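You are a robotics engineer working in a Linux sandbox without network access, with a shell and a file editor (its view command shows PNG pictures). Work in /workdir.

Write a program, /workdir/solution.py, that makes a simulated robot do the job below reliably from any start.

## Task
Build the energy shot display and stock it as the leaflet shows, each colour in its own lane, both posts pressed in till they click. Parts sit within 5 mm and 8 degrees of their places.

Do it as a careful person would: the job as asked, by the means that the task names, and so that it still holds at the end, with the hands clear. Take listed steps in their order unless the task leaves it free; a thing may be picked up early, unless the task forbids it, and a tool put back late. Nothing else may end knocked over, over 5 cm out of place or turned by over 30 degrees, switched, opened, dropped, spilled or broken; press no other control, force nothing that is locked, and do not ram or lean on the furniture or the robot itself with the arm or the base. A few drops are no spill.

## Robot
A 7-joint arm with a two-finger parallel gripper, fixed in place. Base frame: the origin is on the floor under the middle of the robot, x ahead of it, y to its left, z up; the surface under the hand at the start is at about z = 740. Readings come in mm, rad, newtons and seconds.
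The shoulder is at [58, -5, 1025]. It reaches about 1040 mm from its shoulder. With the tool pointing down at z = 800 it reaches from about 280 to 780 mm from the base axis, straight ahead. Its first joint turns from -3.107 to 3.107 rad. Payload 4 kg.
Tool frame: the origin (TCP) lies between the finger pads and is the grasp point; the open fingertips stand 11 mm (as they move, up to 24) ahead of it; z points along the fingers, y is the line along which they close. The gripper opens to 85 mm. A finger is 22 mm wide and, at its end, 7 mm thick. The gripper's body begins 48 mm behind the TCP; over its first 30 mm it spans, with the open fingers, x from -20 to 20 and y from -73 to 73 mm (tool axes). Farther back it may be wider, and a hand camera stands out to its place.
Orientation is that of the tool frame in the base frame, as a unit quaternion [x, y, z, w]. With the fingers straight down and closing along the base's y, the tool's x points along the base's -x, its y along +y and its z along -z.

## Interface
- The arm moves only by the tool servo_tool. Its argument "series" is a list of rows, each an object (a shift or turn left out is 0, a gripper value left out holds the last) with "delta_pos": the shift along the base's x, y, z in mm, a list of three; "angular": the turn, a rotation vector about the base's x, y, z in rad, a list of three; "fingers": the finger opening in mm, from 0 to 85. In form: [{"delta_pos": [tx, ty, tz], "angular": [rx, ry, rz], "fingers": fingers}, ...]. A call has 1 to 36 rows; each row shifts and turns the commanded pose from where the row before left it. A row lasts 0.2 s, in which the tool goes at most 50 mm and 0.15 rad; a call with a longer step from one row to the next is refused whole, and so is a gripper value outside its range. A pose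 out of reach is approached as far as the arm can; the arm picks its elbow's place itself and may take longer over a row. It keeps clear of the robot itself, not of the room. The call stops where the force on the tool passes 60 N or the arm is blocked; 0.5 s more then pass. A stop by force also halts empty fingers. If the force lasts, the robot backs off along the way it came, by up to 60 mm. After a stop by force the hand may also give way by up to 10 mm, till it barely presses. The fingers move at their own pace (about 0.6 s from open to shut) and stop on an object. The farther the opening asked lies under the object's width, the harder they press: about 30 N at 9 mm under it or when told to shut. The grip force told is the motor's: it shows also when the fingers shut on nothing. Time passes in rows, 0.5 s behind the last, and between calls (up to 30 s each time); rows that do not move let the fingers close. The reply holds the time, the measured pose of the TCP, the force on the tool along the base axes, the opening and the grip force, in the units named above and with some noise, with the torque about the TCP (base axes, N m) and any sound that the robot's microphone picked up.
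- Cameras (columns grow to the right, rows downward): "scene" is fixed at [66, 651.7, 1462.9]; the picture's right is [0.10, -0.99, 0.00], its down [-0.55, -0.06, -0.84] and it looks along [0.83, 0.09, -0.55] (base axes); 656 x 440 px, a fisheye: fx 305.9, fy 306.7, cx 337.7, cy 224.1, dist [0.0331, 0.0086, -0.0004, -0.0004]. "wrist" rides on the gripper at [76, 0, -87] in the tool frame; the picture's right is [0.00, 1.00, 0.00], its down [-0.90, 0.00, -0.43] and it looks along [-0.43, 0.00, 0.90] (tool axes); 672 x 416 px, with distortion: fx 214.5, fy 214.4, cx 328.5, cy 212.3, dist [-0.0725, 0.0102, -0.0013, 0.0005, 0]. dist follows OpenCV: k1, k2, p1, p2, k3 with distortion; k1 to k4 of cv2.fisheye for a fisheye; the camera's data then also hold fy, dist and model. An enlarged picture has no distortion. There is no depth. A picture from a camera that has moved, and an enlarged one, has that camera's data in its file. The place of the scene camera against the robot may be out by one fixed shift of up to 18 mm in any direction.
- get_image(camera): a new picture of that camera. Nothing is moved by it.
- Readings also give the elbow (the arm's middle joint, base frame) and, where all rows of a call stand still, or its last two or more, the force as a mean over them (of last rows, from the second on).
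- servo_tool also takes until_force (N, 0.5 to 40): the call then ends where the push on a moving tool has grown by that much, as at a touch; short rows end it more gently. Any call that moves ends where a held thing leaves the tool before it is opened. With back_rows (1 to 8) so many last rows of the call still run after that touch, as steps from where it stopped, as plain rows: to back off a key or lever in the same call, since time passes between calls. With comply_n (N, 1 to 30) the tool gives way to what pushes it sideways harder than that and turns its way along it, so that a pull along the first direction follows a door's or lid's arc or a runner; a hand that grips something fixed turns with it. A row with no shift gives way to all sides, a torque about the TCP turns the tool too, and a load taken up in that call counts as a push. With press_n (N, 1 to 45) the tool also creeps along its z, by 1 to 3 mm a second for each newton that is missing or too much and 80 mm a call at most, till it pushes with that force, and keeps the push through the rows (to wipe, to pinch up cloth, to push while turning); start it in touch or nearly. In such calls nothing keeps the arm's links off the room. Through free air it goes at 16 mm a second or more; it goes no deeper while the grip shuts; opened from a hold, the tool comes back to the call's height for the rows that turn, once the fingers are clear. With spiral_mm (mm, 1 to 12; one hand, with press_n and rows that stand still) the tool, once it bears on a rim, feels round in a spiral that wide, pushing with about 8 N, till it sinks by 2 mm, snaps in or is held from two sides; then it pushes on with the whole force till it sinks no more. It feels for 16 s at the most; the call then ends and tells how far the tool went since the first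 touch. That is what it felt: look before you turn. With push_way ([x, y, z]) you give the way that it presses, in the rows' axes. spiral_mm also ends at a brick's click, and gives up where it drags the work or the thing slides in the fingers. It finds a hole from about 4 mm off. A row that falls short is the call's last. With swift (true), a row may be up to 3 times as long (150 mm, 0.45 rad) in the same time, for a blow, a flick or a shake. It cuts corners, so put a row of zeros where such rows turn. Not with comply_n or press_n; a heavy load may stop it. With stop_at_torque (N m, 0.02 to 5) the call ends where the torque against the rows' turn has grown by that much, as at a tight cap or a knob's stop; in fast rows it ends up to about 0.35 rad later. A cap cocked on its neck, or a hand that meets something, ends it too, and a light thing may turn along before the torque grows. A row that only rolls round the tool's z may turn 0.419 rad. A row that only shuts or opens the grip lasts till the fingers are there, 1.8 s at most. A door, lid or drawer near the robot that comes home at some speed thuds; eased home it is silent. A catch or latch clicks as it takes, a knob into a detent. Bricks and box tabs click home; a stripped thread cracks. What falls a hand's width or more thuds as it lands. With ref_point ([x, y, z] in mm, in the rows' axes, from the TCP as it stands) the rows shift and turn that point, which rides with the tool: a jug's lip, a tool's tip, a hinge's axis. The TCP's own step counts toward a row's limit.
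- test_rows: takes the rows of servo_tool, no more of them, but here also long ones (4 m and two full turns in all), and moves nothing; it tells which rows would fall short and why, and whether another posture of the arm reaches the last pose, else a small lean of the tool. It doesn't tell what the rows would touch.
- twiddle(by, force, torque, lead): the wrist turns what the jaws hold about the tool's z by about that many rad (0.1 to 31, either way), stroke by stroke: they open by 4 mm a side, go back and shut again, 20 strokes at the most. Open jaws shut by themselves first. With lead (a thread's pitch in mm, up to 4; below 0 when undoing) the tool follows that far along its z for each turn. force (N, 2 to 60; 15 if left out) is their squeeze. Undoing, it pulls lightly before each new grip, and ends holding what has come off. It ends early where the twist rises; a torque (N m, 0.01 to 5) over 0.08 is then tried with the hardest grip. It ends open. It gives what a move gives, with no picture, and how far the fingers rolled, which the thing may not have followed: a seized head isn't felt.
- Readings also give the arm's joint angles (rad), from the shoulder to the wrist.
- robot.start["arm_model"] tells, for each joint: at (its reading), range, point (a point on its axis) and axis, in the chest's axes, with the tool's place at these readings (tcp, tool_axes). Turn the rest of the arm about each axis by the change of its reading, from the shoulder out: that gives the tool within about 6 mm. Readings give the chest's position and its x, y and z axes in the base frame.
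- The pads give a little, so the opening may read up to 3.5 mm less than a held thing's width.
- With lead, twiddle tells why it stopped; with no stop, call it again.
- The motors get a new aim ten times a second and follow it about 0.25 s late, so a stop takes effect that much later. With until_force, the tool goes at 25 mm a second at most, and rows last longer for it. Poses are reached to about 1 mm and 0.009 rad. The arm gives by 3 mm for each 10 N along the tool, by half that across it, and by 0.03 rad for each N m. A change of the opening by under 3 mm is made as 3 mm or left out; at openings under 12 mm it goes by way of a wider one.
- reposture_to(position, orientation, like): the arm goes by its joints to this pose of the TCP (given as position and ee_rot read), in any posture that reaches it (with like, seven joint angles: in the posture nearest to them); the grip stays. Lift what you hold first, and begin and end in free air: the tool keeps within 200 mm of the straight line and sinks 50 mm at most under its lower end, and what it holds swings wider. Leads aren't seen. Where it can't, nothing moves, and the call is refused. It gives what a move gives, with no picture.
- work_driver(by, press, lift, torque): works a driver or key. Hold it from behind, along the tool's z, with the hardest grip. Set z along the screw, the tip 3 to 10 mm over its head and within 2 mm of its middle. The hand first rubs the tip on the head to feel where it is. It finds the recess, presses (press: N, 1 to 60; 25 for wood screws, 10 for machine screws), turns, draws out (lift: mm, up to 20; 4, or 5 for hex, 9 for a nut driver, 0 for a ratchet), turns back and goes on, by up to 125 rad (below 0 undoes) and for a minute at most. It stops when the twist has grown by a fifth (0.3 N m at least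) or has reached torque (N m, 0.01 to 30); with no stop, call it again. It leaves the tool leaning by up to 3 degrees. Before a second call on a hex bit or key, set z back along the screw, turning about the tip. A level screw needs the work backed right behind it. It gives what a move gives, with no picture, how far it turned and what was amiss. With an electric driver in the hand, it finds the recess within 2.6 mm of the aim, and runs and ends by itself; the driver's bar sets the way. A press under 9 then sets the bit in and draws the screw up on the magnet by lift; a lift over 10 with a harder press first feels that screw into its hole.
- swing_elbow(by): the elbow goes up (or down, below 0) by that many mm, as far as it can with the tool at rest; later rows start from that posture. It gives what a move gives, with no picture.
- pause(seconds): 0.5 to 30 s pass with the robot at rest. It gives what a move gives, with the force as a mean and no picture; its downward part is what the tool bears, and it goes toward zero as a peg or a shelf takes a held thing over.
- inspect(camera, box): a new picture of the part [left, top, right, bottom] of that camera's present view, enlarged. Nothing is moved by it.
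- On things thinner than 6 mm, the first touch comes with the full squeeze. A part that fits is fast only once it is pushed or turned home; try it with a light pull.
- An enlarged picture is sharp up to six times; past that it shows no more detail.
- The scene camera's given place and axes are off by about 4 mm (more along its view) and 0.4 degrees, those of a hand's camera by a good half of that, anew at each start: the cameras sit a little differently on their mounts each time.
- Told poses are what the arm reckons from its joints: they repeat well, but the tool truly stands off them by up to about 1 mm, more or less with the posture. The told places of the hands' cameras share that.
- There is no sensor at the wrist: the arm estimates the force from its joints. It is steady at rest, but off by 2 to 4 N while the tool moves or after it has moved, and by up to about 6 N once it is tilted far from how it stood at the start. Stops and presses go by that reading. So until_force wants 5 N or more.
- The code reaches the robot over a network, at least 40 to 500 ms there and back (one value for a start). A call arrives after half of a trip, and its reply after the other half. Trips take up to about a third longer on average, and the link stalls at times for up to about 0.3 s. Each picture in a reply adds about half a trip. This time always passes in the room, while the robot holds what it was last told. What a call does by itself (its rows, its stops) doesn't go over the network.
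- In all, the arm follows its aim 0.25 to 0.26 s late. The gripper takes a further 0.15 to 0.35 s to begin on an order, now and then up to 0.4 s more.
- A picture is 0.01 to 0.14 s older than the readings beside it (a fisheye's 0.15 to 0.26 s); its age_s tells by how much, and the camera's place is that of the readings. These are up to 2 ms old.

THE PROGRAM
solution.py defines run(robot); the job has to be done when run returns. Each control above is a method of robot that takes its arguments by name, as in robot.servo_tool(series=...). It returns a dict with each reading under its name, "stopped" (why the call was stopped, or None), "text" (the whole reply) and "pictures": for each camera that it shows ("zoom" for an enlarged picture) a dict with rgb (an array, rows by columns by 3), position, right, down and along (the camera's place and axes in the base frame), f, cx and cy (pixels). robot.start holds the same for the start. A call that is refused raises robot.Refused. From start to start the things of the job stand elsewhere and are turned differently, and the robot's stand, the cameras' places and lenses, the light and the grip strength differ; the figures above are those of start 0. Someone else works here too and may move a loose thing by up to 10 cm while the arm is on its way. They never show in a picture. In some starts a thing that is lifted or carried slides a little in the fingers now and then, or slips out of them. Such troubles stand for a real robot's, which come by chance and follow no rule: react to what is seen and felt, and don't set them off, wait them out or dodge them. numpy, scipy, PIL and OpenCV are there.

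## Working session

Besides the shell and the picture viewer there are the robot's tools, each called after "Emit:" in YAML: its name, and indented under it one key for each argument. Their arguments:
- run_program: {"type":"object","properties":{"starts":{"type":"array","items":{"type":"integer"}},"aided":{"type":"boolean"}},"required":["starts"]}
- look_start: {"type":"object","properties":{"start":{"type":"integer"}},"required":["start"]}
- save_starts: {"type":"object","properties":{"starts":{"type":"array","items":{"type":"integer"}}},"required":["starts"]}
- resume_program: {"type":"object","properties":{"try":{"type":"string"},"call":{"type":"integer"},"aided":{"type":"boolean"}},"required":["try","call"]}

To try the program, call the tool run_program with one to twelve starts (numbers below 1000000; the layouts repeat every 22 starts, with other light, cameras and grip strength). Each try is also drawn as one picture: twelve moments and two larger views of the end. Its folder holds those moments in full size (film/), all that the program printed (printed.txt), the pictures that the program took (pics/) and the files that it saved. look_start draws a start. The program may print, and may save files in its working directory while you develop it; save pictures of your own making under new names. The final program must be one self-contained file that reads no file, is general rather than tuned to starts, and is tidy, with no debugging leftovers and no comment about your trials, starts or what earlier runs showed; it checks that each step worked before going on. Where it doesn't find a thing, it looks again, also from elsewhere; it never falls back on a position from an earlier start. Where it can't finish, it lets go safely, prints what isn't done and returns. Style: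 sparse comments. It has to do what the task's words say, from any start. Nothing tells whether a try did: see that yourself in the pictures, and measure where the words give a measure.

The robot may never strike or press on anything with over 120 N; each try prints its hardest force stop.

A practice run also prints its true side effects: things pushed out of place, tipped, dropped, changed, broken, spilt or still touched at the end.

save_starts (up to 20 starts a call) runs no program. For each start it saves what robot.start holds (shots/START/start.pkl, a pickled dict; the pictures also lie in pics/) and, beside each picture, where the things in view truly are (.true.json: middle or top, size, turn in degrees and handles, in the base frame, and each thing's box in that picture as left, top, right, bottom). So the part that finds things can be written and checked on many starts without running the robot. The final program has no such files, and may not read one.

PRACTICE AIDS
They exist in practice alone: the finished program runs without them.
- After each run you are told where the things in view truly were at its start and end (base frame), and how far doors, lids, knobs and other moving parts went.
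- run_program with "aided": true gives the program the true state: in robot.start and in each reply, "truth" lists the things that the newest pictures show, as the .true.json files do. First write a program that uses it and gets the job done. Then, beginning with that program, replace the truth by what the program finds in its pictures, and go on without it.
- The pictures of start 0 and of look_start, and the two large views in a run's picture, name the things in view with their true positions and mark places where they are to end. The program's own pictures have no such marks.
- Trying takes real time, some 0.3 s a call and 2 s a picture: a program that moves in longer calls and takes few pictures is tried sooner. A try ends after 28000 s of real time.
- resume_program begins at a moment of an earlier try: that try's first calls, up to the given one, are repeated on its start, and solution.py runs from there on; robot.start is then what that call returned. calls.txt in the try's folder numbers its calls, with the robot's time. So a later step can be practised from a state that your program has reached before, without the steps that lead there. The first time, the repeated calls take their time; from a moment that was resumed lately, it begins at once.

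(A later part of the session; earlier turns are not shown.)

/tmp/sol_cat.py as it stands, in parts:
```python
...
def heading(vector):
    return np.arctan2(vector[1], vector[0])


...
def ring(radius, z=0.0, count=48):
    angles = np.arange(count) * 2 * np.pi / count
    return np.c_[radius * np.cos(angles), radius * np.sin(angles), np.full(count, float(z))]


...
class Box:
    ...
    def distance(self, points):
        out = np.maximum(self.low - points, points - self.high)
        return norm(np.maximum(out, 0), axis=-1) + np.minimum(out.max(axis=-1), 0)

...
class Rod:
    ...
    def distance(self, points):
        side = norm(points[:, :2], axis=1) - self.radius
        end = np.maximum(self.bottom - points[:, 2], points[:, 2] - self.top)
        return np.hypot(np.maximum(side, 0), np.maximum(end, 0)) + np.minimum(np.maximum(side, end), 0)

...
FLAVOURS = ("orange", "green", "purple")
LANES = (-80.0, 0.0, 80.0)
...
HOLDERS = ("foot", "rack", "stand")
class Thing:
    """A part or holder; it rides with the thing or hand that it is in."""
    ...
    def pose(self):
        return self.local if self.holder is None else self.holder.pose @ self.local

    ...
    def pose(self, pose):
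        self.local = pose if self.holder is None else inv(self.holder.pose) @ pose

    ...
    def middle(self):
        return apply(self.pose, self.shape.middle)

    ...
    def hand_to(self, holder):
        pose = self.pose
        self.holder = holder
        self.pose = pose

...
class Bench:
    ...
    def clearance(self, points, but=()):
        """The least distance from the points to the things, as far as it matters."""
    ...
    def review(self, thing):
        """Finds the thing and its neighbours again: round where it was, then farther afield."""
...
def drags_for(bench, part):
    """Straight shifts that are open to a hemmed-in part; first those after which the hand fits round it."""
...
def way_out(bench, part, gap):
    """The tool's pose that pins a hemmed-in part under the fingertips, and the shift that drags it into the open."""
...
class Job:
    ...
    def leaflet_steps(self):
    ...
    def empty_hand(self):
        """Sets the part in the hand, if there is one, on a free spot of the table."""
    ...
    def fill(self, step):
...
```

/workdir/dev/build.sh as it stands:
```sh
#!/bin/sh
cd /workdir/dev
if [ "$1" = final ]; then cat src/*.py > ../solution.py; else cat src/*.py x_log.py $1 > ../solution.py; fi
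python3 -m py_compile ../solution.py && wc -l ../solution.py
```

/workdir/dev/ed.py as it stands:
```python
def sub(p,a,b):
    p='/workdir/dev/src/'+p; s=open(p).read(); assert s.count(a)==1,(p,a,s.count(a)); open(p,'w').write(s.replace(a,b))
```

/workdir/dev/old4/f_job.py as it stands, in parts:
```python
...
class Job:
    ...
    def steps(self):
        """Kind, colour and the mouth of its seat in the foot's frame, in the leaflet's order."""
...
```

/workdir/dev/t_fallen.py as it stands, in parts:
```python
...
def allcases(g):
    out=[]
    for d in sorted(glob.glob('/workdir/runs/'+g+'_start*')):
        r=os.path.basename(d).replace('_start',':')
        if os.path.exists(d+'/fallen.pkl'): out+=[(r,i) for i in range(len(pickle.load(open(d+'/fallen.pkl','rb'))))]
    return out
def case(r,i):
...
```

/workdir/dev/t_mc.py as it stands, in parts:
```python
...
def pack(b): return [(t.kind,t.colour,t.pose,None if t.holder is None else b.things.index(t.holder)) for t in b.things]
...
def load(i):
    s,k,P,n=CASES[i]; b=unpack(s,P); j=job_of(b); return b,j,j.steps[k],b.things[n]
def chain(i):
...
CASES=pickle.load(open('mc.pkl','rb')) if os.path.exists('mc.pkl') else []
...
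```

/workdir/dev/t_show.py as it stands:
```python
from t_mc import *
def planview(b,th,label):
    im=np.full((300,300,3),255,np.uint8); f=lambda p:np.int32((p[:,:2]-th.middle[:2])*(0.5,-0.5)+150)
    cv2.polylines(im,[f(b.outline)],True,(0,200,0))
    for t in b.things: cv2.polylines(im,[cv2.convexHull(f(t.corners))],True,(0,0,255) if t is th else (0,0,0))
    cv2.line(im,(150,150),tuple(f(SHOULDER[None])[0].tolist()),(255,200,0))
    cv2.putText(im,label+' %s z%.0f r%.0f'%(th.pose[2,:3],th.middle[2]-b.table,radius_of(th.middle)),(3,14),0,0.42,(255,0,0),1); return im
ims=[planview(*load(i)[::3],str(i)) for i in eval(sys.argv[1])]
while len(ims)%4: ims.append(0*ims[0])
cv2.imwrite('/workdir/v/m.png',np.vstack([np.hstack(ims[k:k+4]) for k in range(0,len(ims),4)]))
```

```bash
cd /workdir/dev; cat x_log.py x_drop.py; cat t_fallen.py | head -40; ls ../runs/027_start70; cat drops2.sh brief.sh; diff old7/e_plan.py src/e_plan.py | tail -70
```

```text
import pickle as _pk, traceback as _tb, time as _tm
np.set_printoptions(precision=2, suppress=True, linewidth=200)
_LOG = []


class _Rec:
    def __init__(self, robot):
        self._r, self.start, self.Refused = robot, robot.start, robot.Refused
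        self._keep('start', {}, robot.start)

    def _keep(self, name, kw, r):
        q = dict(r)
        q['pictures'] = {k: dict(p, rgb=None) for k, p in r.get('pictures', {}).items()}
        _LOG.append((name, kw, q))
        if name not in ('start', 'get_image', 'inspect'):
            extra = {k: v for k, v in r.items() if k not in ('stopped', 'text', 'clock', 'position', 'ee_rot', 'force', 'moment', 'finger_gap', 'finger_force', 'joint angles', 'elbow', 'chest position', 'chest axes', 'pictures', 'truth', 'mean force', 'stops so far') and not k.lstrip().startswith(("joints allow", "stopped in", "the tool went"))}
            print('      c%d %.0fs' % (len(_LOG) - 1, r['clock']), name[:5], len(kw.get('series', ())), {k: v for k, v in kw.items() if k != 'series'} or '', r.get('position'), 'F', r.get('force'), 'g', r.get('finger_gap'), r.get('finger_force'), (r['stopped'] or '').split(';')[0].replace('the force on the tool changed by as much as was asked', 'FORCE'), extra or '')

    def __getattr__(self, name):
        def call(**kw):
            r = getattr(self._r, name)(**kw)
            self._keep(name, kw, r)
            return r
        return call


_fit_init, _run, _FITS, _LAST = Fit.__init__, run, [], []


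def _fit(self, views, thing, *a, **k):
    _fit_init(self, views, thing, *a, **k)
    _LAST[:] = [self]
    if len(views) <= 3:
        _FITS.append(self if _KEEP else None)
        print('      f%d c%d' % (len(_FITS) - 1, len(_LOG) - 1), thing, 'n', self.count, 'sup %.2f' % self.support, self.change[:3], np.degrees(self.change[3:]), 'sd', self.spread[:3])


Fit.__init__, _KEEP = _fit, False


def _trace(cls, name, before=None, after=None):
    old = getattr(cls, name)

    def new(self, *a, **k):
        if before:
            print(before(self, *a, **k))
        r = old(self, *a, **k)
        if after:
            print(after(self, r, *a, **k))
        return r
    setattr(cls, name, new)


_off = lambda s: s.offset[:3, 3].round(1)
_trace(Job, 'fill', lambda s, st: '## c%d %s %s' % (len(_LOG), st.colour, st.kind))
_trace(Job, 'set_down', lambda s, g: '   SETDOWN c%d %s' % (len(_LOG), g[2].round(1)))
_trace(Job, 'drag_out', lambda s, p: '   DRAG c%d' % len(_LOG))
_trace(Job, 'next_moves', None, lambda s, r, *a: '' if len(r) == 1 else '   PLAN ' + ' '.join('%.0f' % p.cost for p in r))
_trace(Seating, 'lower', None, lambda s, r, n: '   down %s' % _off(s))
_trace(Seating, 'press', None, lambda s, r: '   press %s' % r)
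_trace(Seating, 'touch', lambda s: setattr(s, '_l', s.part.local) or '', lambda s, r: '   touch %.1f' % (s.part.pose - s.arm.pose @ s._l)[2, 3])
_trace(Bench, 'review', lambda s, t: '   REVIEW c%d %s' % (len(_LOG), t), lambda s, r, t: '   at %s %s' % (t.middle.round(), t.pose[2, :3]))
_trace(Bench, 'confirm', None, lambda s, r, v, t, *a, **k: '   %s %.2f%s' % (t.kind[:2], _LAST[0].support, '' if norm(_LAST[0].change[:3]) < 1.2 else ' d%.1f' % norm(_LAST[0].change[:3])))
_fallen, _CASES = find_fallen, []


def find_fallen(views, thing, middle, half, others, ground):
    fits = _fallen(views, thing, middle, half, others, ground)
    print('   FALLEN%d' % len(_CASES), thing, ' '.join('%.2f/%.2f' % (f.score, f.support) for f in fits[:3]))
    m = views[0].mount
    _CASES.append(dict(calls=[(v.call, v.gap) for v in views], mount=(m.told, m.error, m.cast), thing=(thing.kind, thing.colour, thing.pose), middle=middle,
                       others=[(t.kind, t.colour, t.pose) for t in others if t is not thing], found=fits[0].pose))
    return fits


_look = Arm.look


def _newlook(self, *a, **k):
    v = _look(self, *a, **k)
    v.call = len(_LOG) - 1
    return v


Arm.look = _newlook


def run(robot):
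    try:
        _run(_Rec(robot))
    except Exception:
        _tb.print_exc()
        print(_tb.format_exc())
    if not _KEEP:
        _pk.dump(_LOG, open('log.pkl', 'wb'))
        _pk.dump(_CASES, open('fallen.pkl', 'wb'))
        print('cpu', round(_tm.process_time()), 'clock', _LOG[-1][2].get('clock'))
        print(' ' * 2500 + '.')


_P = {'panel': 1.0, 'divider': 0.35, 'bottle': 0.4, 'tag': 0.4, 'post': 0.3, 'header': 0.7}
_D = {}
_fill0, _servo0, _review0, _again0 = Job.fill, Arm.servo, Bench.review, Bench.find_again


def _fill(self, step):
    if 'rng' not in _D:
        _D['rng'] = np.random.default_rng(int(1000 * abs(self.arm.robot.start['pictures']['wrist']['cx'])) + _SEED)
    r = _D['rng']
    _D['left'] = int(r.integers(10, 26)) if r.random() < _P[step.kind] else None
    _D['job'], _D['takes'] = self, 0
    try:
        _fill0(self, step)
    except Impasse as t:
        print('   GAVE UP looking', t)
        if self.arm.load or step.kind == 'post':
            raise
        if _D['part'] in self.bench.things:
            _D['part'].hand_to(self.bench.foot)


def _servo(self, rows, **o):
    if self.load and _D.get('left') is not None and not o:
        if _D['left'] < len(rows):
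            k, _D['left'] = _D['left'], None
            rows = [dict(r) for r in rows[:k + 2]] + [{}, {}]
            rows[max(k - 1, 0)]['fingers'] = min(self.gap + 12, 85)
            print('   DROP c%d' % len(_LOG))
    
        else:
            _D['left'] -= len(rows)
    return _servo0(self, rows[:36], **o)


def _review(self, thing):
    _D['n'], _D['thing'] = 0, thing
    return _review0(self, thing)


def _again(self, views, thing, middle):
    ok = _again0(self, views, thing, middle)
    _D['n'] += thing is _D['thing']
    if not ok and _D['n'] >= 5:
        raise Impasse('five spots searched')
    return ok


_take0 = Job.take


def _take(self, plan):
    _D['part'] = plan.part
    _D['takes'] += 1
    return _take0(self, plan)


_next0 = Job.next_moves


def _next(self, parts, step, direct):
    _D['part'] = parts[0]
    if _D['takes'] >= 7:
        raise Impasse('seven takes')
    return _next0(self, parts, step, direct)


Job.fill, Arm.servo, Bench.review, Bench.find_again, Job.take, Job.next_moves = _fill, _servo, _review, _again, _take, _next
_SEED = 3
"""python3 t_fallen.py RUNGLOB [pic] [only=start:idx,...]"""
import os; os.environ['OMP_NUM_THREADS']=os.environ['OPENBLAS_NUM_THREADS']='1'
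import replay,multiprocessing as mp
from lib import *
cv2.setNumThreads(1)
def allcases(g):
    out=[]
    for d in sorted(glob.glob('/workdir/runs/'+g+'_start*')):
        r=os.path.basename(d).replace('_start',':')
        if os.path.exists(d+'/fallen.pkl'): out+=[(r,i) for i in range(len(pickle.load(open(d+'/fallen.pkl','rb'))))]
    return out
def case(r,i):
    c=pickle.load(open(replay.rundir(r)+'/fallen.pkl','rb'))[i]; L=replay.load(r)
    m=Mount(c['mount'][0]); m.error,m.cast=c['mount'][1:]
    V=[View(list(replay.withrgb(L[k][2])['pictures'].values())[0],m,g) for k,g in c['calls']]
    class A: load=None; mount=m
    b=Bench(A()); b.things=[Thing(*t) for t in c['others']]; b.foot=b.things[0]; b.table=b.foot.pose[2,3]; b.lanes=dict(zip(FLAVOURS,LANES))
    lay=int(r.split(':')[1])%22
    b.outline=bench_of(lay+22).outline if lay<20 else np.vstack([t.corners for t in b.things])
    th=Thing(*c['thing']); b.things.append(th)
    T={tuple(t['centre']):t for k,g in c['calls'] for t in L[k][2].get('truth',[]) if th.kind in t['name'] and (th.colour not in FLAVOURS or th.colour in t['name'])}
    T=[t for p,t in T.items() if all(norm(o.middle-p)>6 for o in b.things if o is not th)]
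    return c,V,b,th,T
def crop(fit,th,label):
    ims=[]
    for k in range(len(fit.found)):
        v=fit.found[k][0].view; im=cv2.copyMakeBorder(np.uint8(255*(v.rgb/255)**0.7),400,400,400,400,0); S=2
        u,w=np.int32(v.project(apply(fit.pose,th.shape.middle)).clip(0,(671,415))); h=62
        im=cv2.resize(im[400+w-h:400+w+h,400+u-h:400+u+h],None,fx=S,fy=S,interpolation=cv2.INTER_CUBIC)
        for p in v.project(apply(fit.pose,fit.found[k][0].points[::3])): cv2.circle(im,tuple(np.int32((p-(u-h,w-h)+0.5)*S).tolist()),0,(0,255,255),-1)
        ims.append(im)
    im=np.hstack(ims[:3]); cv2.putText(im,label,(3,14),0,0.5,(255,0,0),2); return im
def closer(r,c,m):
    L=replay.load(r); k=c['calls'][-1][0]; P=[(n,q) for n,_,q in L[k+1:k+16] if q['pictures']][:3]
    return [View(list(replay.withrgb(q)['pictures'].values())[0],m,85) for n,q in P] if int(r[:3])>=18 else []
def one(a):
    c,V,b,th,T=case(*a); t=time.time()
    fits=find_fallen(V,th,c['middle'],150,b.things,b.skyline(0,th))
    f=fits[0]; th.pose=f.pose; t=time.time()-t; line='%s#%d %s %s %d/%d'%(a[0][1:],a[1],th.kind[:3],'FUA'[min(int(f.leeway[2]),2)],100*f.score,100*f.support)
    C=closer(a[0],c,V[0].mount)
calls.txt
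fallen.pkl
film
film.png
log.pkl
pics
printed.txt
solution.py
#!/bin/sh
# clean recoveries as one word, the others in full
W=9000 /workdir/dev/drops.sh "$@" | sed -E 's/ RV c[0-9]+ [a-z]+( [a-z]+)?;?/ RV/g; s/ (he|bo|di|ta|po|pa) (1\.00|\.[5-9][0-9])( d[0-9.]+)?;//g; s/\] \[[-0-9. ]*\]/]/g; s/(SET c[0-9]+) \[[^]]*\]/\1/g' | awk -v w=${W:-600} '/===/{print "";print;next} /GAVE|GONE|DRAG|fingers|hand met|doesn|nothing|Not done|Trace|no grip|down.*down.*down|SLIP.*SLIP/{print "";print substr($0,1,w);next} {printf "ok:%s(%d) ",$3,gsub(/PLAN/,"")}' | grep .
#!/bin/sh
# one line per step; ODD=1 shows only the steps with something unusual
for d in "$@"; do echo "=== $d"; grep -v '^      [cf][0-9]' /workdir/runs/$d/printed.txt | grep . | tr -s ' ' | awk '/^##/{printf "\n"} {printf "%s;", $0} END{print ""}' | sed 's/\[ /[/g; s/ \]/]/g; s/ 0\./ ./g' | awk -v odd=$ODD '!odd || /REVIEW c[0-9]* [^b]|looking|down.*down|Not done|Traceback|built|withdraw| \.[0-4][0-9][; ]/' | cut -c1-${W:-330}; done
38a39,42
>     # A tag may also be pinched by its faces, at any edge or corner.
>     for eighth, lean in product(range(8), LEANS[::2]) if any_side and kind == "tag" else ():
>         pinch = frame(shape.middle, (0, eighth * np.pi / 4, 0)) @ upright_tool((0, 0, 17 + eighth % 2 * 11), 0, lean)
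>         grips.append(Grip(backed_off(pinch, 14), 5, 14, 14, 50, 5))
159a164,179
> def drags_for(bench, part):
>     """Straight shifts that are open to a hemmed-in part; first those after which the hand fits round it."""
>     lengths = np.arange(15, 280, 15)
>     shifts = np.array([ring(length, count=72) for length in lengths])
>     rooms = np.array([[bench.clearance(part.skin + shift, [part]) for shift in row] for row in shifts])
>     open_way = np.minimum.accumulate(rooms + 0.03 * lengths[:, None]) > -5
>     shifts, rooms = shifts[open_way], rooms[open_way]
>     places, _, width, opening = SIDE_GRIPS[part.kind]
>     along = heading(part.pose[:, 0 if width == part.shape.size[2] else 2])
>     hands = [apply(upright_tool(apply(part.pose, (x, 0, z)), along + turn), hand_skin(opening)[::4] - 15 * UP)
>              for (x, _, z), turn in zip(places, (0, np.pi, 0))]
>     hand_rooms = np.array([max(bench.clearance(hand + shift, [part]) for hand in hands) for shift in shifts])
>     worth = bench.worth(part.middle + shifts, 35, far=660) + 5 * hand_rooms.clip(-5, 8) + 0.4 * rooms
>     return shifts[np.argsort(norm(shifts, axis=1) / 20 - worth)]
> 
> 
165,169d184
<     shifts = np.array([ring(length, count=72) for length in range(15, 280, 15)])
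<     rooms = np.array([[bench.distance(part.skin + shift, part).min() for shift in row] for row in shifts])
<     open_way = np.minimum.accumulate(rooms) > -5
<     shifts, rooms = shifts[open_way], rooms[open_way].clip(max=45)
<     shifts = shifts[np.argsort(norm(shifts, axis=1) / 15 - bench.worth(part.middle + shifts, rooms))]
176,177c191,192
<     for shift, tool in product(shifts[:100], tools[:6]):
<         if all(cost(frame(share * shift) @ tool) < np.inf for share in np.linspace(0, 1, 8)):
---
>     for shift, tool in product(drags_for(bench, part)[:100], [tool for tool in tools[:20] if cost(tool) < np.inf]):
>         if all(cost(frame(share * shift) @ tool) < np.inf for share in np.linspace(1, 0, 8)):
```

```bash
cd /workdir/dev; cat > t_x.py <<'E'
from t_mc import *
import t_fallen,t_mc
cs=[c for c in t_fallen.allcases('027') if c[0].endswith(':70')]; print(len(cs))
c,V,b,th,T=t_fallen.case(*cs[0]); th.pose=c['found']
for t in b.things:
    if t is not th and t.kind in('panel','divider') and b.foot.distance(t.middle[None])<30: t.hand_to(b.foot)
CASES.append((70%22+22,1+sum(t.holder is b.foot and t.kind=='divider' for t in b.things),pack(b),b.things.index(th)))
if len(CASES)==801: pickle.dump(CASES,open('mc.pkl','wb'))
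for i in (800,6):
    b,j,step,th=load(i); t=time.time(); d=drags_for(b,th); print(i,time.time()-t,len(d)); print(np.c_[norm(d,axis=1),np.degrees(heading(d.T))][:30].round().T)
    print(way_out(b,th,12)[1])
print(chain(800))
E
timeout 500 python3 t_x.py 2>&1 | cut -c1-170; python3 t_show.py 800,6,270
```

```text
15
800 2.8477346897125244 1296
[[ 135.  150.  105.  105.  105.  105.  105.  120.  120.  120.  120.  120.  120.  120.  120.  120.  150.  135.  135.  135.  135.  135.  135.  135.  135.  135.  135.
   135.  135.  135.]
 [-135. -135.   25.   20. -120. -115. -125. -125.    5.   10.   15.   20. -105. -120. -110. -115. -130. -125. -130. -160. -145.  -95. -140.    0.   10. -155. -120.
  -115. -100. -105.]]
[-95.46 -95.46   0.  ]
6 1.135667324066162 292
[[ 120.  150.  150.  165.  180.  165.  180.  150.  165.  195.  150.  165.  180.  180.  195.  195.  150.  210.  135.  195.  225.  210.  105.  210.  225.  210.   90.
   150.  225.   45.]
 [-170.   -5.    0.   -5.   -5.    0.    0.    5.  -10.   -5. -170.    5.  -10.    5.    0.  -10.  -10.   -5. -175.    5.  -10.    0. -170.  -10.   -5.    5. -170.
  -175.    0.  180.]]
[-118.18  -20.84    0.  ]
(800, 'divider', True, ' D135 L7 E6 S6', 42.44269156455994)
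```

View /workdir/v/m.png

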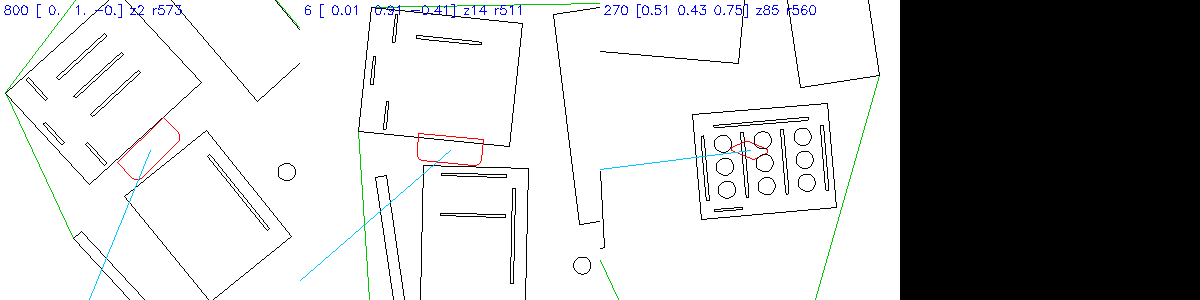

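```bash
cd /workdir/dev; python3 - <<'E'
from ed import sub
sub('e_plan.py','''    lengths = np.arange(15, 280, 15)
    shifts = np.array([ring(length, count=72) for length in lengths])
    rooms = np.array([[bench.clearance(part.skin + shift, [part]) for shift in row] for row in shifts])
    open_way = np.minimum.accumulate(rooms + 0.03 * lengths[:, None]) > -5
''','''    skin = np.maximum(part.skin, (-np.inf, -np.inf, bench.table + 10))
    shifts = np.array([ring(length, count=72) for length in range(15, 280, 15)])
    rooms = np.array([[bench.clearance(skin + shift, [part]) for shift in row] for row in shifts])
    open_way = np.minimum.accumulate(rooms) > -8
''')
E
rm mcres.pkl; (timeout 560 python3 t_mc.py run "[800,6,162,30,270]" ; python3 -c "
import pickle
for r in pickle.load(open('mcres.pkl','rb')).values(): print(r)")
```

```text
divider 3 / 3 drag 3 t 175 | 
tag 2 / 2 drag 0 t 5 | 
(800, 'divider', True, ' D135 L7 E6 S6', 39.15376138687134)
(162, 'divider', True, ' D105 L8 E6 S6', 151.74504208564758)
(30, 'tag', True, ' E5 U5 S1', 9.932156324386597)
(270, 'tag', True, ' U6 S1', 1.0664880275726318)
(6, 'divider', True, ' D150 L7 L6 E8 E4 S6', 333.22493624687195)
```

```bash
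cd /workdir/dev; W=700 ./brief.sh 027_start70; cat > x_resume.py <<'E'


def _work(self):
    c = _pk.load(open('/workdir/runs/%s/fallen.pkl' % _RES[0], 'rb'))[_RES[1]]
    b, m = self.bench, self.arm.mount
    m.told, m.error, m.cast = c['mount']
    b.things = [Thing(*t) for t in c['others']]
    b.foot = b.things[0]
    b.table, b.lanes = b.foot.pose[2, 3], dict(zip(FLAVOURS, LANES))
    for t in b.things:
        for h in b.things:
            if h.kind in HOLDERS and t.kind not in HOLDERS and h.distance(t.pose[None, :3, 3]) < 0:
                t.hand_to(h)
    corners = np.vstack([thing.corners for thing in b.things])
    b.outline = corners[ConvexHull(corners[:, :2]).vertices]
    done = sum(t.holder is b.foot for t in b.things)
    th = Thing(*c['thing'])
    b.things.append(th)
    self.steps = self.leaflet_steps()[done:done + 1]
    self.parts_for = lambda step: [th]
    self.empty_hand()
    b.review(th)
    self.fill(self.steps[0])


Job.work = _work
_RES = ('027_start70', 0)
E
./build.sh x_resume.py
```

```text
=== 027_start70

## c33 yellow panel; ra .83 d1.2; pa .97; touch -0.3; fo .94; pa .79; down [-0.6 . -22.1];
## c53 white divider; ra .86; di 1.00;white divider: it slipped out of the fingers; looking again; REVIEW c63 white divider; fo .93; ra .89; di .21 d2.3; FALLEN0 white divider .92/1.00 .89/1.00 .87/1.00; at [275. 532. 738.] [0. 1. -0.]; PLAN ; DRAG c81; REVIEW c85 white divider; fo .95; ra .91; di .33 d5.6; FALLEN1 white divider .93/1.00 .92/1.00 .87/1.00; at [266. 521. 738.] [-0. 1. .]; PLAN ; DRAG c104; REVIEW c108 white divider; fo .95; ra .92; di .11 d4.7; FALLEN2 white divider .94/0.99 .94/0.99 .86/0.99; at [278. 530. 738.] [-0. 1. .]; PLAN ; DRAG c127; REVIEW c131 white divider; fo .94; ra .92; di .44 d6.3; FALLEN3 white divider .93/1.00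 .92/1.00 .87/1.00; at [268. 522. 738.] [-0. 1. .
1898 ../solution.py
```

Emit:
resume_program:
  try: "027_start70"
  call: 62

```text
start 70: the program ran to its end; ended at 522 s after 150 calls; force stops 0; side effects: none; picture: runs/028_start70/film.png
truly, at the start (base frame, mm): display foot middle [391.0, 399.0, 750.0], turned -51.0 degrees; lane divider middle [139.0, 720.0, 769.0], turned 42.0 degrees; lane divider middle [173.0, 683.0, 769.0], turned 42.0 degrees; lane divider middle [206.0, 646.0, 769.0], turned 42.0 degrees; lane divider middle [240.0, 609.0, 769.0], turned 42.0 degrees; yellow panel middle [274.0, 742.0, 782.0], turned -48.0 degrees; header sign middle [221.0, 263.0, 761.0], turned -48.0 degrees; orange price tag middle [83.0, 566.0, 766.0], turned -48.0 degrees; orange shot bottle middle [486.0, 76.0, 783.0], turned -131.0 degrees; orange shot bottle middle [568.0, 31.0, 783.0], turned -16.0 degrees; orange shot bottle middle [739.0, 22.0, 783.0], turned -65.0 degrees; green price tag middle [168.0, 525.0, 766.0], turned -48.0 degrees; green shot bottle middle [742.0, 380.0, 783.0], turned 96.0 degrees; green shot bottle middle [549.0, 488.0, 783.0], turned -30.0 degrees; green shot bottle middle [410.0, 192.0, 783.0], turned 170.0 degrees; purple price tag middle [49.0, 655.0, 766.0], turned -48.0 degrees
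truly, at the end (base frame, mm): display foot middle [391.0, 399.0, 750.0], turned -51.0 degrees; lane divider middle [139.0, 720.0, 769.0], turned 42.0 degrees; lane divider middle [173.0, 683.0, 769.0], turned 42.0 degrees; lane divider middle [206.0, 646.0, 769.0], turned 42.0 degrees; lane divider middle [313.0, 490.0, 770.0], turned -141.0 degrees; yellow panel middle [451.0, 448.0, 783.0], turned 129.0 degrees; header sign middle [219.0, 261.0, 761.0], turned -46.0 degrees; orange price tag middle [83.0, 566.0, 766.0], turned -48.0 degrees; orange shot bottle middle [486.0, 76.0, 783.0], turned -131.0 degrees; orange shot bottle middle [568.0, 31.0, 783.0], turned -16.0 degrees; orange shot bottle middle [739.0, 22.0, 783.0], turned -65.0 degrees; green price tag middle [168.0, 525.0, 766.0], turned -48.0 degrees; green shot bottle middle [742.0, 380.0, 783.0], turned 96.0 degrees; green shot bottle middle [549.0, 488.0, 783.0], turned -30.0 degrees; green shot bottle middle [410.0, 192.0, 783.0], turned 170.0 degrees; purple price tag middle [49.0, 655.0, 766.0], turned -48.0 degrees
                                                                                                                                                                                                                                                                                                                                                                                                                                                                                                                                                                                                                                                                                                                                                                                                                                                                                                                                                                                                                                                                                                                                                                                                                                                                                                                                         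                                                                                                                                                                                                                                                                                                                                                                                                                                                                                                                                                                                                                                                                                                                                                                                                                                                                                                                                                                                                                                                                                                                                                                                                                                                         .
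```

```bash
cd /workdir/dev; W=1800 ./brief.sh 028_start70; tail -3 ../runs/028_start70/printed.txt | tr -s ' '
```

```text
=== 028_start70
 REVIEW c2 white divider; fo .94; ra .88; di .24 d2.5; FALLEN0 white divider .92/1.00 .90/1.00 .84/1.00; at [275. 532. 738.] [0. 1. -0.];
## c21 white divider; PLAN ; DRAG c21; REVIEW c25 white divider; fo .95; ra .93; di .31 d4.7; FALLEN1 white divider .96/0.94 .95/0.94 .92/0.98; at [180. 437. 738.] [-0. 1. -0.]; PLAN 7 6 6; di 1.00; SETDOWN c50 [0. -1. . 737.6]; PLAN 6 6; di 1.00; SETDOWN c67 [1. . . 800.1]; di .11 d1.2;white divider: it isn't where it was; looking again; REVIEW c83 white divider; fo .96; ra .89; he .79 d2.6; di .21; FALLEN2 white divider .84/0.97 .84/0.98 .51/0.44; at [189. 381. 765.] [-0.42 .91 -0.04]; PLAN 5 6; di 1.00; SETDOWN c112 [1. . . 800.1]; di .95; touch .5; fo .91; di .99; down [-0.2 .2 -21.5];The display is built and stocked.;cpu 69 clock 522.0; .;
 c150 522s servo 10 [248.1, 352.6, 1054.7] F [-0.1, -0.3, -0.1] g 85.1 0.2 
cpu 69 clock 522.0
 .
```

```bash
cd /workdir/dev; ./build.sh
```

```text
1871 ../solution.py
```

Emit:
run_program:
  starts: [74,75,76,77,78,79,80,81,82,83]

```text
start 74: the program ran to its end; ended at 923 s after 416 calls; force stops 0; side effects: none; picture: runs/029_start74/film.png
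truly, at the start (base frame, mm): display foot middle [347.0, 443.0, 762.0], turned -40.0 degrees; lane divider middle [22.0, 741.0, 781.0], turned 52.0 degrees; lane divider middle [62.0, 710.0, 781.0], turned 52.0 degrees; lane divider middle [101.0, 679.0, 781.0], turned 52.0 degrees; lane divider middle [140.0, 648.0, 781.0], turned 52.0 degrees; yellow panel middle [152.0, 784.0, 794.0], turned -38.0 degrees; header sign middle [186.0, 351.0, 773.0], turned -54.0 degrees; orange price tag middle [-9.0, 580.0, 778.0], turned -38.0 degrees; orange shot bottle middle [568.0, 373.0, 795.0], turned 116.0 degrees; orange shot bottle middle [580.0, 272.0, 795.0], turned -21.0 degrees; orange shot bottle middle [590.0, 591.0, 795.0], turned -23.0 degrees; green price tag middle [82.0, 553.0, 778.0], turned -38.0 degrees; green shot bottle middle [428.0, 173.0, 795.0], turned -79.0 degrees; green shot bottle middle [579.0, 175.0, 795.0], turned 166.0 degrees; green shot bottle middle [726.0, 365.0, 795.0], turned -178.0 degrees; purple price tag middle [-56.0, 662.0, 778.0], turned -38.0 degrees
truly, at the end (base frame, mm): display foot middle [347.0, 443.0, 762.0], turned -40.0 degrees; lane divider middle [437.0, 363.0, 782.0], turned 50.0 degrees; lane divider middle [375.0, 414.0, 782.0], turned 50.0 degrees; lane divider middle [314.0, 465.0, 782.0], turned 50.0 degrees; lane divider middle [252.0, 516.0, 782.0], turned 50.0 degrees; yellow panel middle [397.0, 504.0, 796.0], turned 140.0 degrees; header sign middle [404.0, 511.0, 915.0], turned -40.0 degrees; orange price tag middle [228.0, 424.0, 779.0], turned 140.0 degrees; orange shot bottle middle [313.0, 526.0, 801.0], turned 91.0 degrees; orange shot bottle middle [283.0, 491.0, 801.0], turned 75.0 degrees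; orange shot bottle middle [254.0, 456.0, 801.0], turned -48.0 degrees; green price tag middle [289.0, 373.0, 779.0], turned 140.0 degrees; green shot bottle middle [344.0, 440.0, 801.0], turned 31.0 degrees; green shot bottle middle [374.0, 475.0, 801.0], turned -114.0 degrees; green shot bottle middle [315.0, 405.0, 801.0], turned -128.0 degrees; purple price tag middle [351.0, 322.0, 779.0], turned 140.0 degrees
                                                                                                                                                                                                                                                                                                                                                                                                                                                                                                                                                                                                                                                                                                                                                                                                                                                                                                                                                                                                                                                                                                                                                                                                                                                                                                                                                                                                                                                                                                                                                                                                                                                                                                                                                                                                                                                                                                                                                                                                                                                            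                                                                                                                                                                                                                                                                                                                                                                                                                                                                                                                                      .

start 75: the program ran to its end; ended at 929 s after 406 calls; force stops 0; side effects: none; picture: runs/029_start75/film.png
truly, at the start (base frame, mm): display foot middle [395.0, 395.0, 753.0], turned -51.0 degrees; lane divider middle [162.0, 723.0, 772.0], turned 32.0 degrees; lane divider middle [188.0, 681.0, 772.0], turned 32.0 degrees; lane divider middle [214.0, 638.0, 772.0], turned 32.0 degrees; lane divider middle [241.0, 595.0, 772.0], turned 32.0 degrees; yellow panel middle [299.0, 720.0, 785.0], turned -58.0 degrees; header sign middle [342.0, 200.0, 764.0], turned 129.0 degrees; orange price tag middle [78.0, 583.0, 769.0], turned -58.0 degrees; orange shot bottle middle [559.0, 130.0, 786.0], turned -105.0 degrees; orange shot bottle middle [583.0, 44.0, 786.0], turned -111.0 degrees; orange shot bottle middle [614.0, 227.0, 786.0], turned -34.0 degrees; green price tag middle [154.0, 527.0, 769.0], turned -58.0 degrees; green shot bottle middle [743.0, 271.0, 786.0], turned 179.0 degrees; green shot bottle middle [552.0, -61.0, 786.0], turned 41.0 degrees; green shot bottle middle [502.0, 520.0, 786.0], turned -39.0 degrees; purple price tag middle [61.0, 677.0, 769.0], turned -58.0 degrees
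truly, at the end (base frame, mm): display foot middle [395.0, 395.0, 753.0], turned -51.0 degrees; lane divider middle [466.0, 298.0, 773.0], turned 39.0 degrees; lane divider middle [417.0, 362.0, 773.0], turned 39.0 degrees; lane divider middle [367.0, 424.0, 773.0], turned 39.0 degrees; lane divider middle [317.0, 486.0, 773.0], turned 39.0 degrees; yellow panel middle [455.0, 444.0, 786.0], turned 129.0 degrees; header sign middle [463.0, 450.0, 905.0], turned -51.0 degrees; orange price tag middle [274.0, 401.0, 770.0], turned 129.0 degrees; orange shot bottle middle [341.0, 455.0, 792.0], turned 84.0 degrees; orange shot bottle middle [378.0, 484.0, 792.0], turned -117.0 degrees; orange shot bottle middle [305.0, 427.0, 792.0], turned 20.0 degrees; green price tag middle [324.0, 338.0, 770.0], turned 129.0 degrees; green shot bottle middle [356.0, 364.0, 792.0], turned -141.0 degrees; green shot bottle middle [391.0, 393.0, 792.0], turned 170.0 degrees; green shot bottle middle [427.0, 422.0, 792.0], turned -15.0 degrees; purple price tag middle [374.0, 277.0, 770.0], turned 128.0 degrees
                                                                                                                                                                                                                                                                                                                                                                                                                                                                                                                                                                                                                                                                                                                                                                                                                                                                                                                                                                                                                                                                                                                                                                                                                                                                                                                                      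                                                                                                                                                                                                                                                                                                                                                                                                                                                                                                                                                                                                                                                                                                                                                                                                                                                                                                                                                                                                                                                                                                                                                                                                                                                            .

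start 76: the program ran to its end; ended at 1110 s after 456 calls; force stops 0; side effects: none; picture: runs/029_start76/film.png
truly, at the start (base frame, mm): display foot middle [406.0, 397.0, 747.0], turned -44.0 degrees; lane divider middle [158.0, 694.0, 766.0], turned 30.0 degrees; lane divider middle [183.0, 651.0, 766.0], turned 30.0 degrees; lane divider middle [209.0, 608.0, 766.0], turned 30.0 degrees; lane divider middle [234.0, 565.0, 766.0], turned 30.0 degrees; yellow panel middle [295.0, 688.0, 779.0], turned -60.0 degrees; header sign middle [284.0, 219.0, 758.0], turned -49.0 degrees; orange price tag middle [71.0, 556.0, 763.0], turned -60.0 degrees; orange shot bottle middle [814.0, 331.0, 780.0], turned -159.0 degrees; orange shot bottle middle [598.0, -16.0, 780.0], turned -141.0 degrees; orange shot bottle middle [714.0, 210.0, 780.0], turned 157.0 degrees; green price tag middle [146.0, 498.0, 763.0], turned -60.0 degrees; green shot bottle middle [521.0, 222.0, 780.0], turned -165.0 degrees; green shot bottle middle [432.0, 82.0, 780.0], turned 164.0 degrees; green shot bottle middle [712.0, -61.0, 780.0], turned 150.0 degrees; purple price tag middle [57.0, 650.0, 763.0], turned -60.0 degrees
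truly, at the end (base frame, mm): display foot middle [406.0, 397.0, 747.0], turned -44.0 degrees; lane divider middle [490.0, 311.0, 767.0], turned 46.0 degrees; lane divider middle [432.0, 366.0, 767.0], turned 46.0 degrees; lane divider middle [375.0, 422.0, 767.0], turned 46.0 degrees; lane divider middle [317.0, 477.0, 767.0], turned 46.0 degrees; yellow panel middle [461.0, 454.0, 780.0], turned 136.0 degrees; header sign middle [468.0, 460.0, 899.0], turned -44.0 degrees; orange price tag middle [286.0, 387.0, 764.0], turned 136.0 degrees; orange shot bottle middle [315.0, 416.0, 786.0], turned -112.0 degrees; orange shot bottle middle [346.0, 450.0, 786.0], turned -20.0 degrees; orange shot bottle middle [378.0, 482.0, 786.0], turned 128.0 degrees; green price tag middle [343.0, 332.0, 764.0], turned 136.0 degrees; green shot bottle middle [435.0, 426.0, 786.0], turned -118.0 degrees; green shot bottle middle [404.0, 395.0, 786.0], turned -31.0 degrees; green shot bottle middle [372.0, 360.0, 786.0], turned -149.0 degrees; purple price tag middle [402.0, 276.0, 764.0], turned 136.0 degrees
                                                                                                                                                                                                                                                                                                                                                                                                                                                                                                                                                                                                                                                                                                                                                                                                                                                                                                                                                                                                                                                                                                                                                                                                                                                                                                                                   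                                                                                                                                                                                                                                                                                                                                                                                                                                                                                                                                                                                                                                                                                                                                                                                                                                                                                                                                                                                                                                                                                                                                                                                                                                                               .

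start 77: the program ran to its end; ended at 903 s after 428 calls; force stops 0; side effects: none; picture: runs/029_start77/film.png
truly, at the start (base frame, mm): display foot middle [497.0, -30.0, 744.0], turned -84.0 degrees; lane divider middle [483.0, 393.0, 763.0], turned 10.0 degrees; lane divider middle [492.0, 344.0, 763.0], turned 10.0 degrees; lane divider middle [501.0, 295.0, 763.0], turned 10.0 degrees; lane divider middle [510.0, 246.0, 763.0], turned 10.0 degrees; yellow panel middle [609.0, 340.0, 776.0], turned -80.0 degrees; header sign middle [325.0, -104.0, 755.0], turned -85.0 degrees; orange price tag middle [354.0, 293.0, 760.0], turned -80.0 degrees; orange shot bottle middle [653.0, -314.0, 777.0], turned 129.0 degrees; orange shot bottle middle [347.0, -400.0, 777.0], turned -97.0 degrees; orange shot bottle middle [525.0, -300.0, 777.0], turned -31.0 degrees; green price tag middle [404.0, 213.0, 760.0], turned -80.0 degrees; green shot bottle middle [545.0, -383.0, 777.0], turned -36.0 degrees; green shot bottle middle [493.0, -231.0, 777.0], turned 17.0 degrees; green shot bottle middle [604.0, -485.0, 777.0], turned 168.0 degrees; purple price tag middle [372.0, 386.0, 760.0], turned -80.0 degrees
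truly, at the end (base frame, mm): display foot middle [497.0, -30.0, 744.0], turned -84.0 degrees; lane divider middle [507.0, -149.0, 764.0], turned 6.0 degrees; lane divider middle [498.0, -70.0, 764.0], turned 7.0 degrees; lane divider middle [489.0, 10.0, 764.0], turned 6.0 degrees; lane divider middle [480.0, 89.0, 764.0], turned 7.0 degrees; yellow panel middle [575.0, -22.0, 777.0], turned 96.0 degrees; header sign middle [585.0, -20.0, 896.0], turned -83.0 degrees; orange price tag middle [399.0, 40.0, 761.0], turned 96.0 degrees; orange shot bottle middle [439.0, 44.0, 783.0], turned -150.0 degrees; orange shot bottle middle [485.0, 49.0, 783.0], turned -107.0 degrees; orange shot bottle middle [530.0, 54.0, 783.0], turned -40.0 degrees; green price tag middle [408.0, -40.0, 761.0], turned 96.0 degrees; green shot bottle middle [539.0, -26.0, 783.0], turned 16.0 degrees; green shot bottle middle [493.0, -30.0, 783.0], turned -36.0 degrees; green shot bottle middle [448.0, -35.0, 783.0], turned -110.0 degrees; purple price tag middle [417.0, -120.0, 761.0], turned 96.0 degrees
                                                                                                                                                                                                                                                                                                                                                                                                                                                                                                                                                                                                                                                                                                                                                                                                                                                                                                                                                                                                                                                                                                                                                                                                                                                                                                                                                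                                                                                                                                                                                                                                                                                                                                                                                                                                                                                                                                                                                                                                                                                                                                                                                                                                                                                                                                                                                                                                                                                                                                                                                                                                                  .

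start 78: the program ran to its end; ended at 1000 s after 426 calls; force stops 0; side effects: none; picture: runs/029_start78/film.png
truly, at the start (base frame, mm): display foot middle [380.0, 377.0, 760.0], turned -54.0 degrees; lane divider middle [86.0, 671.0, 779.0], turned 65.0 degrees; lane divider middle [131.0, 650.0, 779.0], turned 65.0 degrees; lane divider middle [177.0, 629.0, 779.0], turned 65.0 degrees; lane divider middle [222.0, 608.0, 779.0], turned 65.0 degrees; yellow panel middle [203.0, 744.0, 792.0], turned -25.0 degrees; header sign middle [252.0, 215.0, 771.0], turned -50.0 degrees; orange price tag middle [93.0, 508.0, 776.0], turned -25.0 degrees; orange shot bottle middle [550.0, 463.0, 793.0], turned 134.0 degrees; orange shot bottle middle [466.0, 198.0, 793.0], turned -51.0 degrees; orange shot bottle middle [491.0, 34.0, 793.0], turned 127.0 degrees; green price tag middle [187.0, 503.0, 776.0], turned -25.0 degrees; green shot bottle middle [636.0, 264.0, 793.0], turned -131.0 degrees; green shot bottle middle [423.0, 115.0, 793.0], turned -37.0 degrees; green shot bottle middle [712.0, 186.0, 793.0], turned 36.0 degrees; purple price tag middle [28.0, 577.0, 776.0], turned -25.0 degrees
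truly, at the end (base frame, mm): display foot middle [380.0, 377.0, 760.0], turned -54.0 degrees; lane divider middle [447.0, 277.0, 780.0], turned 36.0 degrees; lane divider middle [401.0, 342.0, 780.0], turned 36.0 degrees; lane divider middle [354.0, 407.0, 780.0], turned 36.0 degrees; lane divider middle [306.0, 472.0, 780.0], turned 36.0 degrees; yellow panel middle [442.0, 423.0, 793.0], turned 126.0 degrees; header sign middle [451.0, 429.0, 912.0], turned -54.0 degrees; orange price tag middle [260.0, 388.0, 777.0], turned 126.0 degrees; orange shot bottle middle [292.0, 412.0, 799.0], turned 169.0 degrees; orange shot bottle middle [367.0, 467.0, 799.0], turned -90.0 degrees; orange shot bottle middle [330.0, 439.0, 799.0], turned -107.0 degrees; green price tag middle [307.0, 324.0, 777.0], turned 126.0 degrees; green shot bottle middle [414.0, 401.0, 799.0], turned -95.0 degrees; green shot bottle middle [376.0, 375.0, 799.0], turned 74.0 degrees; green shot bottle middle [339.0, 348.0, 799.0], turned 102.0 degrees; purple price tag middle [354.0, 259.0, 777.0], turned 126.0 degrees
                                                                                                                                                                                                                                                                                                                                                                                                                                                                                                                                                                                                                                                                                                                                                                                                                                                                                                                                                                                                                                                                                                                                                                                                                                                                                                                                      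                                                                                                                                                                                                                                                                                                                                                                                                                                                                                                                                                                                                                                                                                                                                                                                                                                                                                                                                                                                                                                                                                                                                                                                                                                                            .

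start 79: the program ran to its end; ended at 831 s after 402 calls; force stops 0; side effects: none; picture: runs/029_start79/film.png
truly, at the start (base frame, mm): display foot middle [513.0, 131.0, 761.0], turned 172.0 degrees; lane divider middle [480.0, 567.0, 780.0], turned -9.0 degrees; lane divider middle [472.0, 518.0, 780.0], turned -9.0 degrees; lane divider middle [464.0, 469.0, 780.0], turned -9.0 degrees; lane divider middle [456.0, 419.0, 780.0], turned -9.0 degrees; yellow panel middle [581.0, 475.0, 793.0], turned -99.0 degrees; header sign middle [301.0, 139.0, 772.0], turned -91.0 degrees; orange price tag middle [325.0, 517.0, 777.0], turned -99.0 degrees; orange shot bottle middle [383.0, -170.0, 794.0], turned -135.0 degrees; orange shot bottle middle [563.0, -391.0, 794.0], turned 8.0 degrees; orange shot bottle middle [654.0, -127.0, 794.0], turned -38.0 degrees; green price tag middle [345.0, 424.0, 777.0], turned -99.0 degrees; green shot bottle middle [522.0, -205.0, 794.0], turned 171.0 degrees; green shot bottle middle [538.0, -61.0, 794.0], turned 96.0 degrees; green shot bottle middle [741.0, -341.0, 794.0], turned 18.0 degrees; purple price tag middle [374.0, 598.0, 777.0], turned -99.0 degrees
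truly, at the end (base frame, mm): display foot middle [513.0, 131.0, 761.0], turned 172.0 degrees; lane divider middle [395.0, 152.0, 781.0], turned 82.0 degrees; lane divider middle [474.0, 141.0, 781.0], turned 82.0 degrees; lane divider middle [553.0, 129.0, 781.0], turned 82.0 degrees; lane divider middle [633.0, 119.0, 781.0], turned 82.0 degrees; yellow panel middle [503.0, 54.0, 794.0], turned -8.0 degrees; header sign middle [501.0, 43.0, 913.0], turned 172.0 degrees; orange price tag middle [605.0, 209.0, 778.0], turned -8.0 degrees; orange shot bottle middle [593.0, 125.0, 800.0], turned -113.0 degrees; orange shot bottle middle [599.0, 170.0, 800.0], turned 61.0 degrees; orange shot bottle middle [587.0, 79.0, 800.0], turned 14.0 degrees; green price tag middle [525.0, 220.0, 778.0], turned -8.0 degrees; green shot bottle middle [508.0, 89.0, 800.0], turned 162.0 degrees; green shot bottle middle [514.0, 135.0, 800.0], turned 149.0 degrees; green shot bottle middle [520.0, 180.0, 800.0], turned -20.0 degrees; purple price tag middle [446.0, 231.0, 778.0], turned -8.0 degrees
                                                                                                                                                                                                                                                                                                                                                                                                                                                                                                                                                                                                                                                                                                                                                                                                                                                                                                                                                                                                                                                                                                                                                                                                                                                                                                                                               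                                                                                                                                                                                                                                                                                                                                                                                                                                                                                                                                                                                                                                                                                                                                                                                                                                                                                                                                                                                                                                                                                                                                                                                                                                                   .

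start 80: the program ran to its end; ended at 850 s after 408 calls; force stops 0; side effects: none; picture: runs/029_start80/film.png
truly, at the start (base frame, mm): display foot middle [386.0, 433.0, 747.0], turned 30.0 degrees; lane divider middle [51.0, 696.0, 766.0], turned 59.0 degrees; lane divider middle [94.0, 670.0, 766.0], turned 59.0 degrees; lane divider middle [136.0, 644.0, 766.0], turned 59.0 degrees; lane divider middle [179.0, 618.0, 766.0], turned 59.0 degrees; yellow panel middle [175.0, 755.0, 779.0], turned -31.0 degrees; header sign middle [176.0, 297.0, 758.0], turned -40.0 degrees; orange price tag middle [40.0, 533.0, 763.0], turned -31.0 degrees; orange shot bottle middle [651.0, 416.0, 780.0], turned -172.0 degrees; orange shot bottle middle [615.0, 37.0, 780.0], turned -18.0 degrees; orange shot bottle middle [710.0, 71.0, 780.0], turned 135.0 degrees; green price tag middle [133.0, 517.0, 763.0], turned -31.0 degrees; green shot bottle middle [572.0, 300.0, 780.0], turned -1.0 degrees; green shot bottle middle [706.0, 364.0, 780.0], turned 23.0 degrees; green shot bottle middle [352.0, 192.0, 780.0], turned 95.0 degrees; purple price tag middle [-17.0, 609.0, 763.0], turned -31.0 degrees
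truly, at the end (base frame, mm): display foot middle [386.0, 433.0, 747.0], turned 30.0 degrees; lane divider middle [491.0, 490.0, 767.0], turned 120.0 degrees; lane divider middle [422.0, 450.0, 767.0], turned 120.0 degrees; lane divider middle [353.0, 410.0, 767.0], turned 120.0 degrees; lane divider middle [284.0, 370.0, 767.0], turned 120.0 degrees; yellow panel middle [346.0, 501.0, 781.0], turned -150.0 degrees; header sign middle [342.0, 509.0, 900.0], turned -150.0 degrees; orange price tag middle [361.0, 315.0, 764.0], turned -150.0 degrees; orange shot bottle middle [341.0, 350.0, 786.0], turned -82.0 degrees; orange shot bottle middle [318.0, 390.0, 786.0], turned 13.0 degrees; orange shot bottle middle [295.0, 430.0, 786.0], turned 150.0 degrees; green price tag middle [431.0, 355.0, 764.0], turned -150.0 degrees; green shot bottle middle [364.0, 470.0, 786.0], turned 59.0 degrees; green shot bottle middle [410.0, 390.0, 786.0], turned 143.0 degrees; green shot bottle middle [388.0, 430.0, 786.0], turned 95.0 degrees; purple price tag middle [500.0, 395.0, 764.0], turned -150.0 degrees
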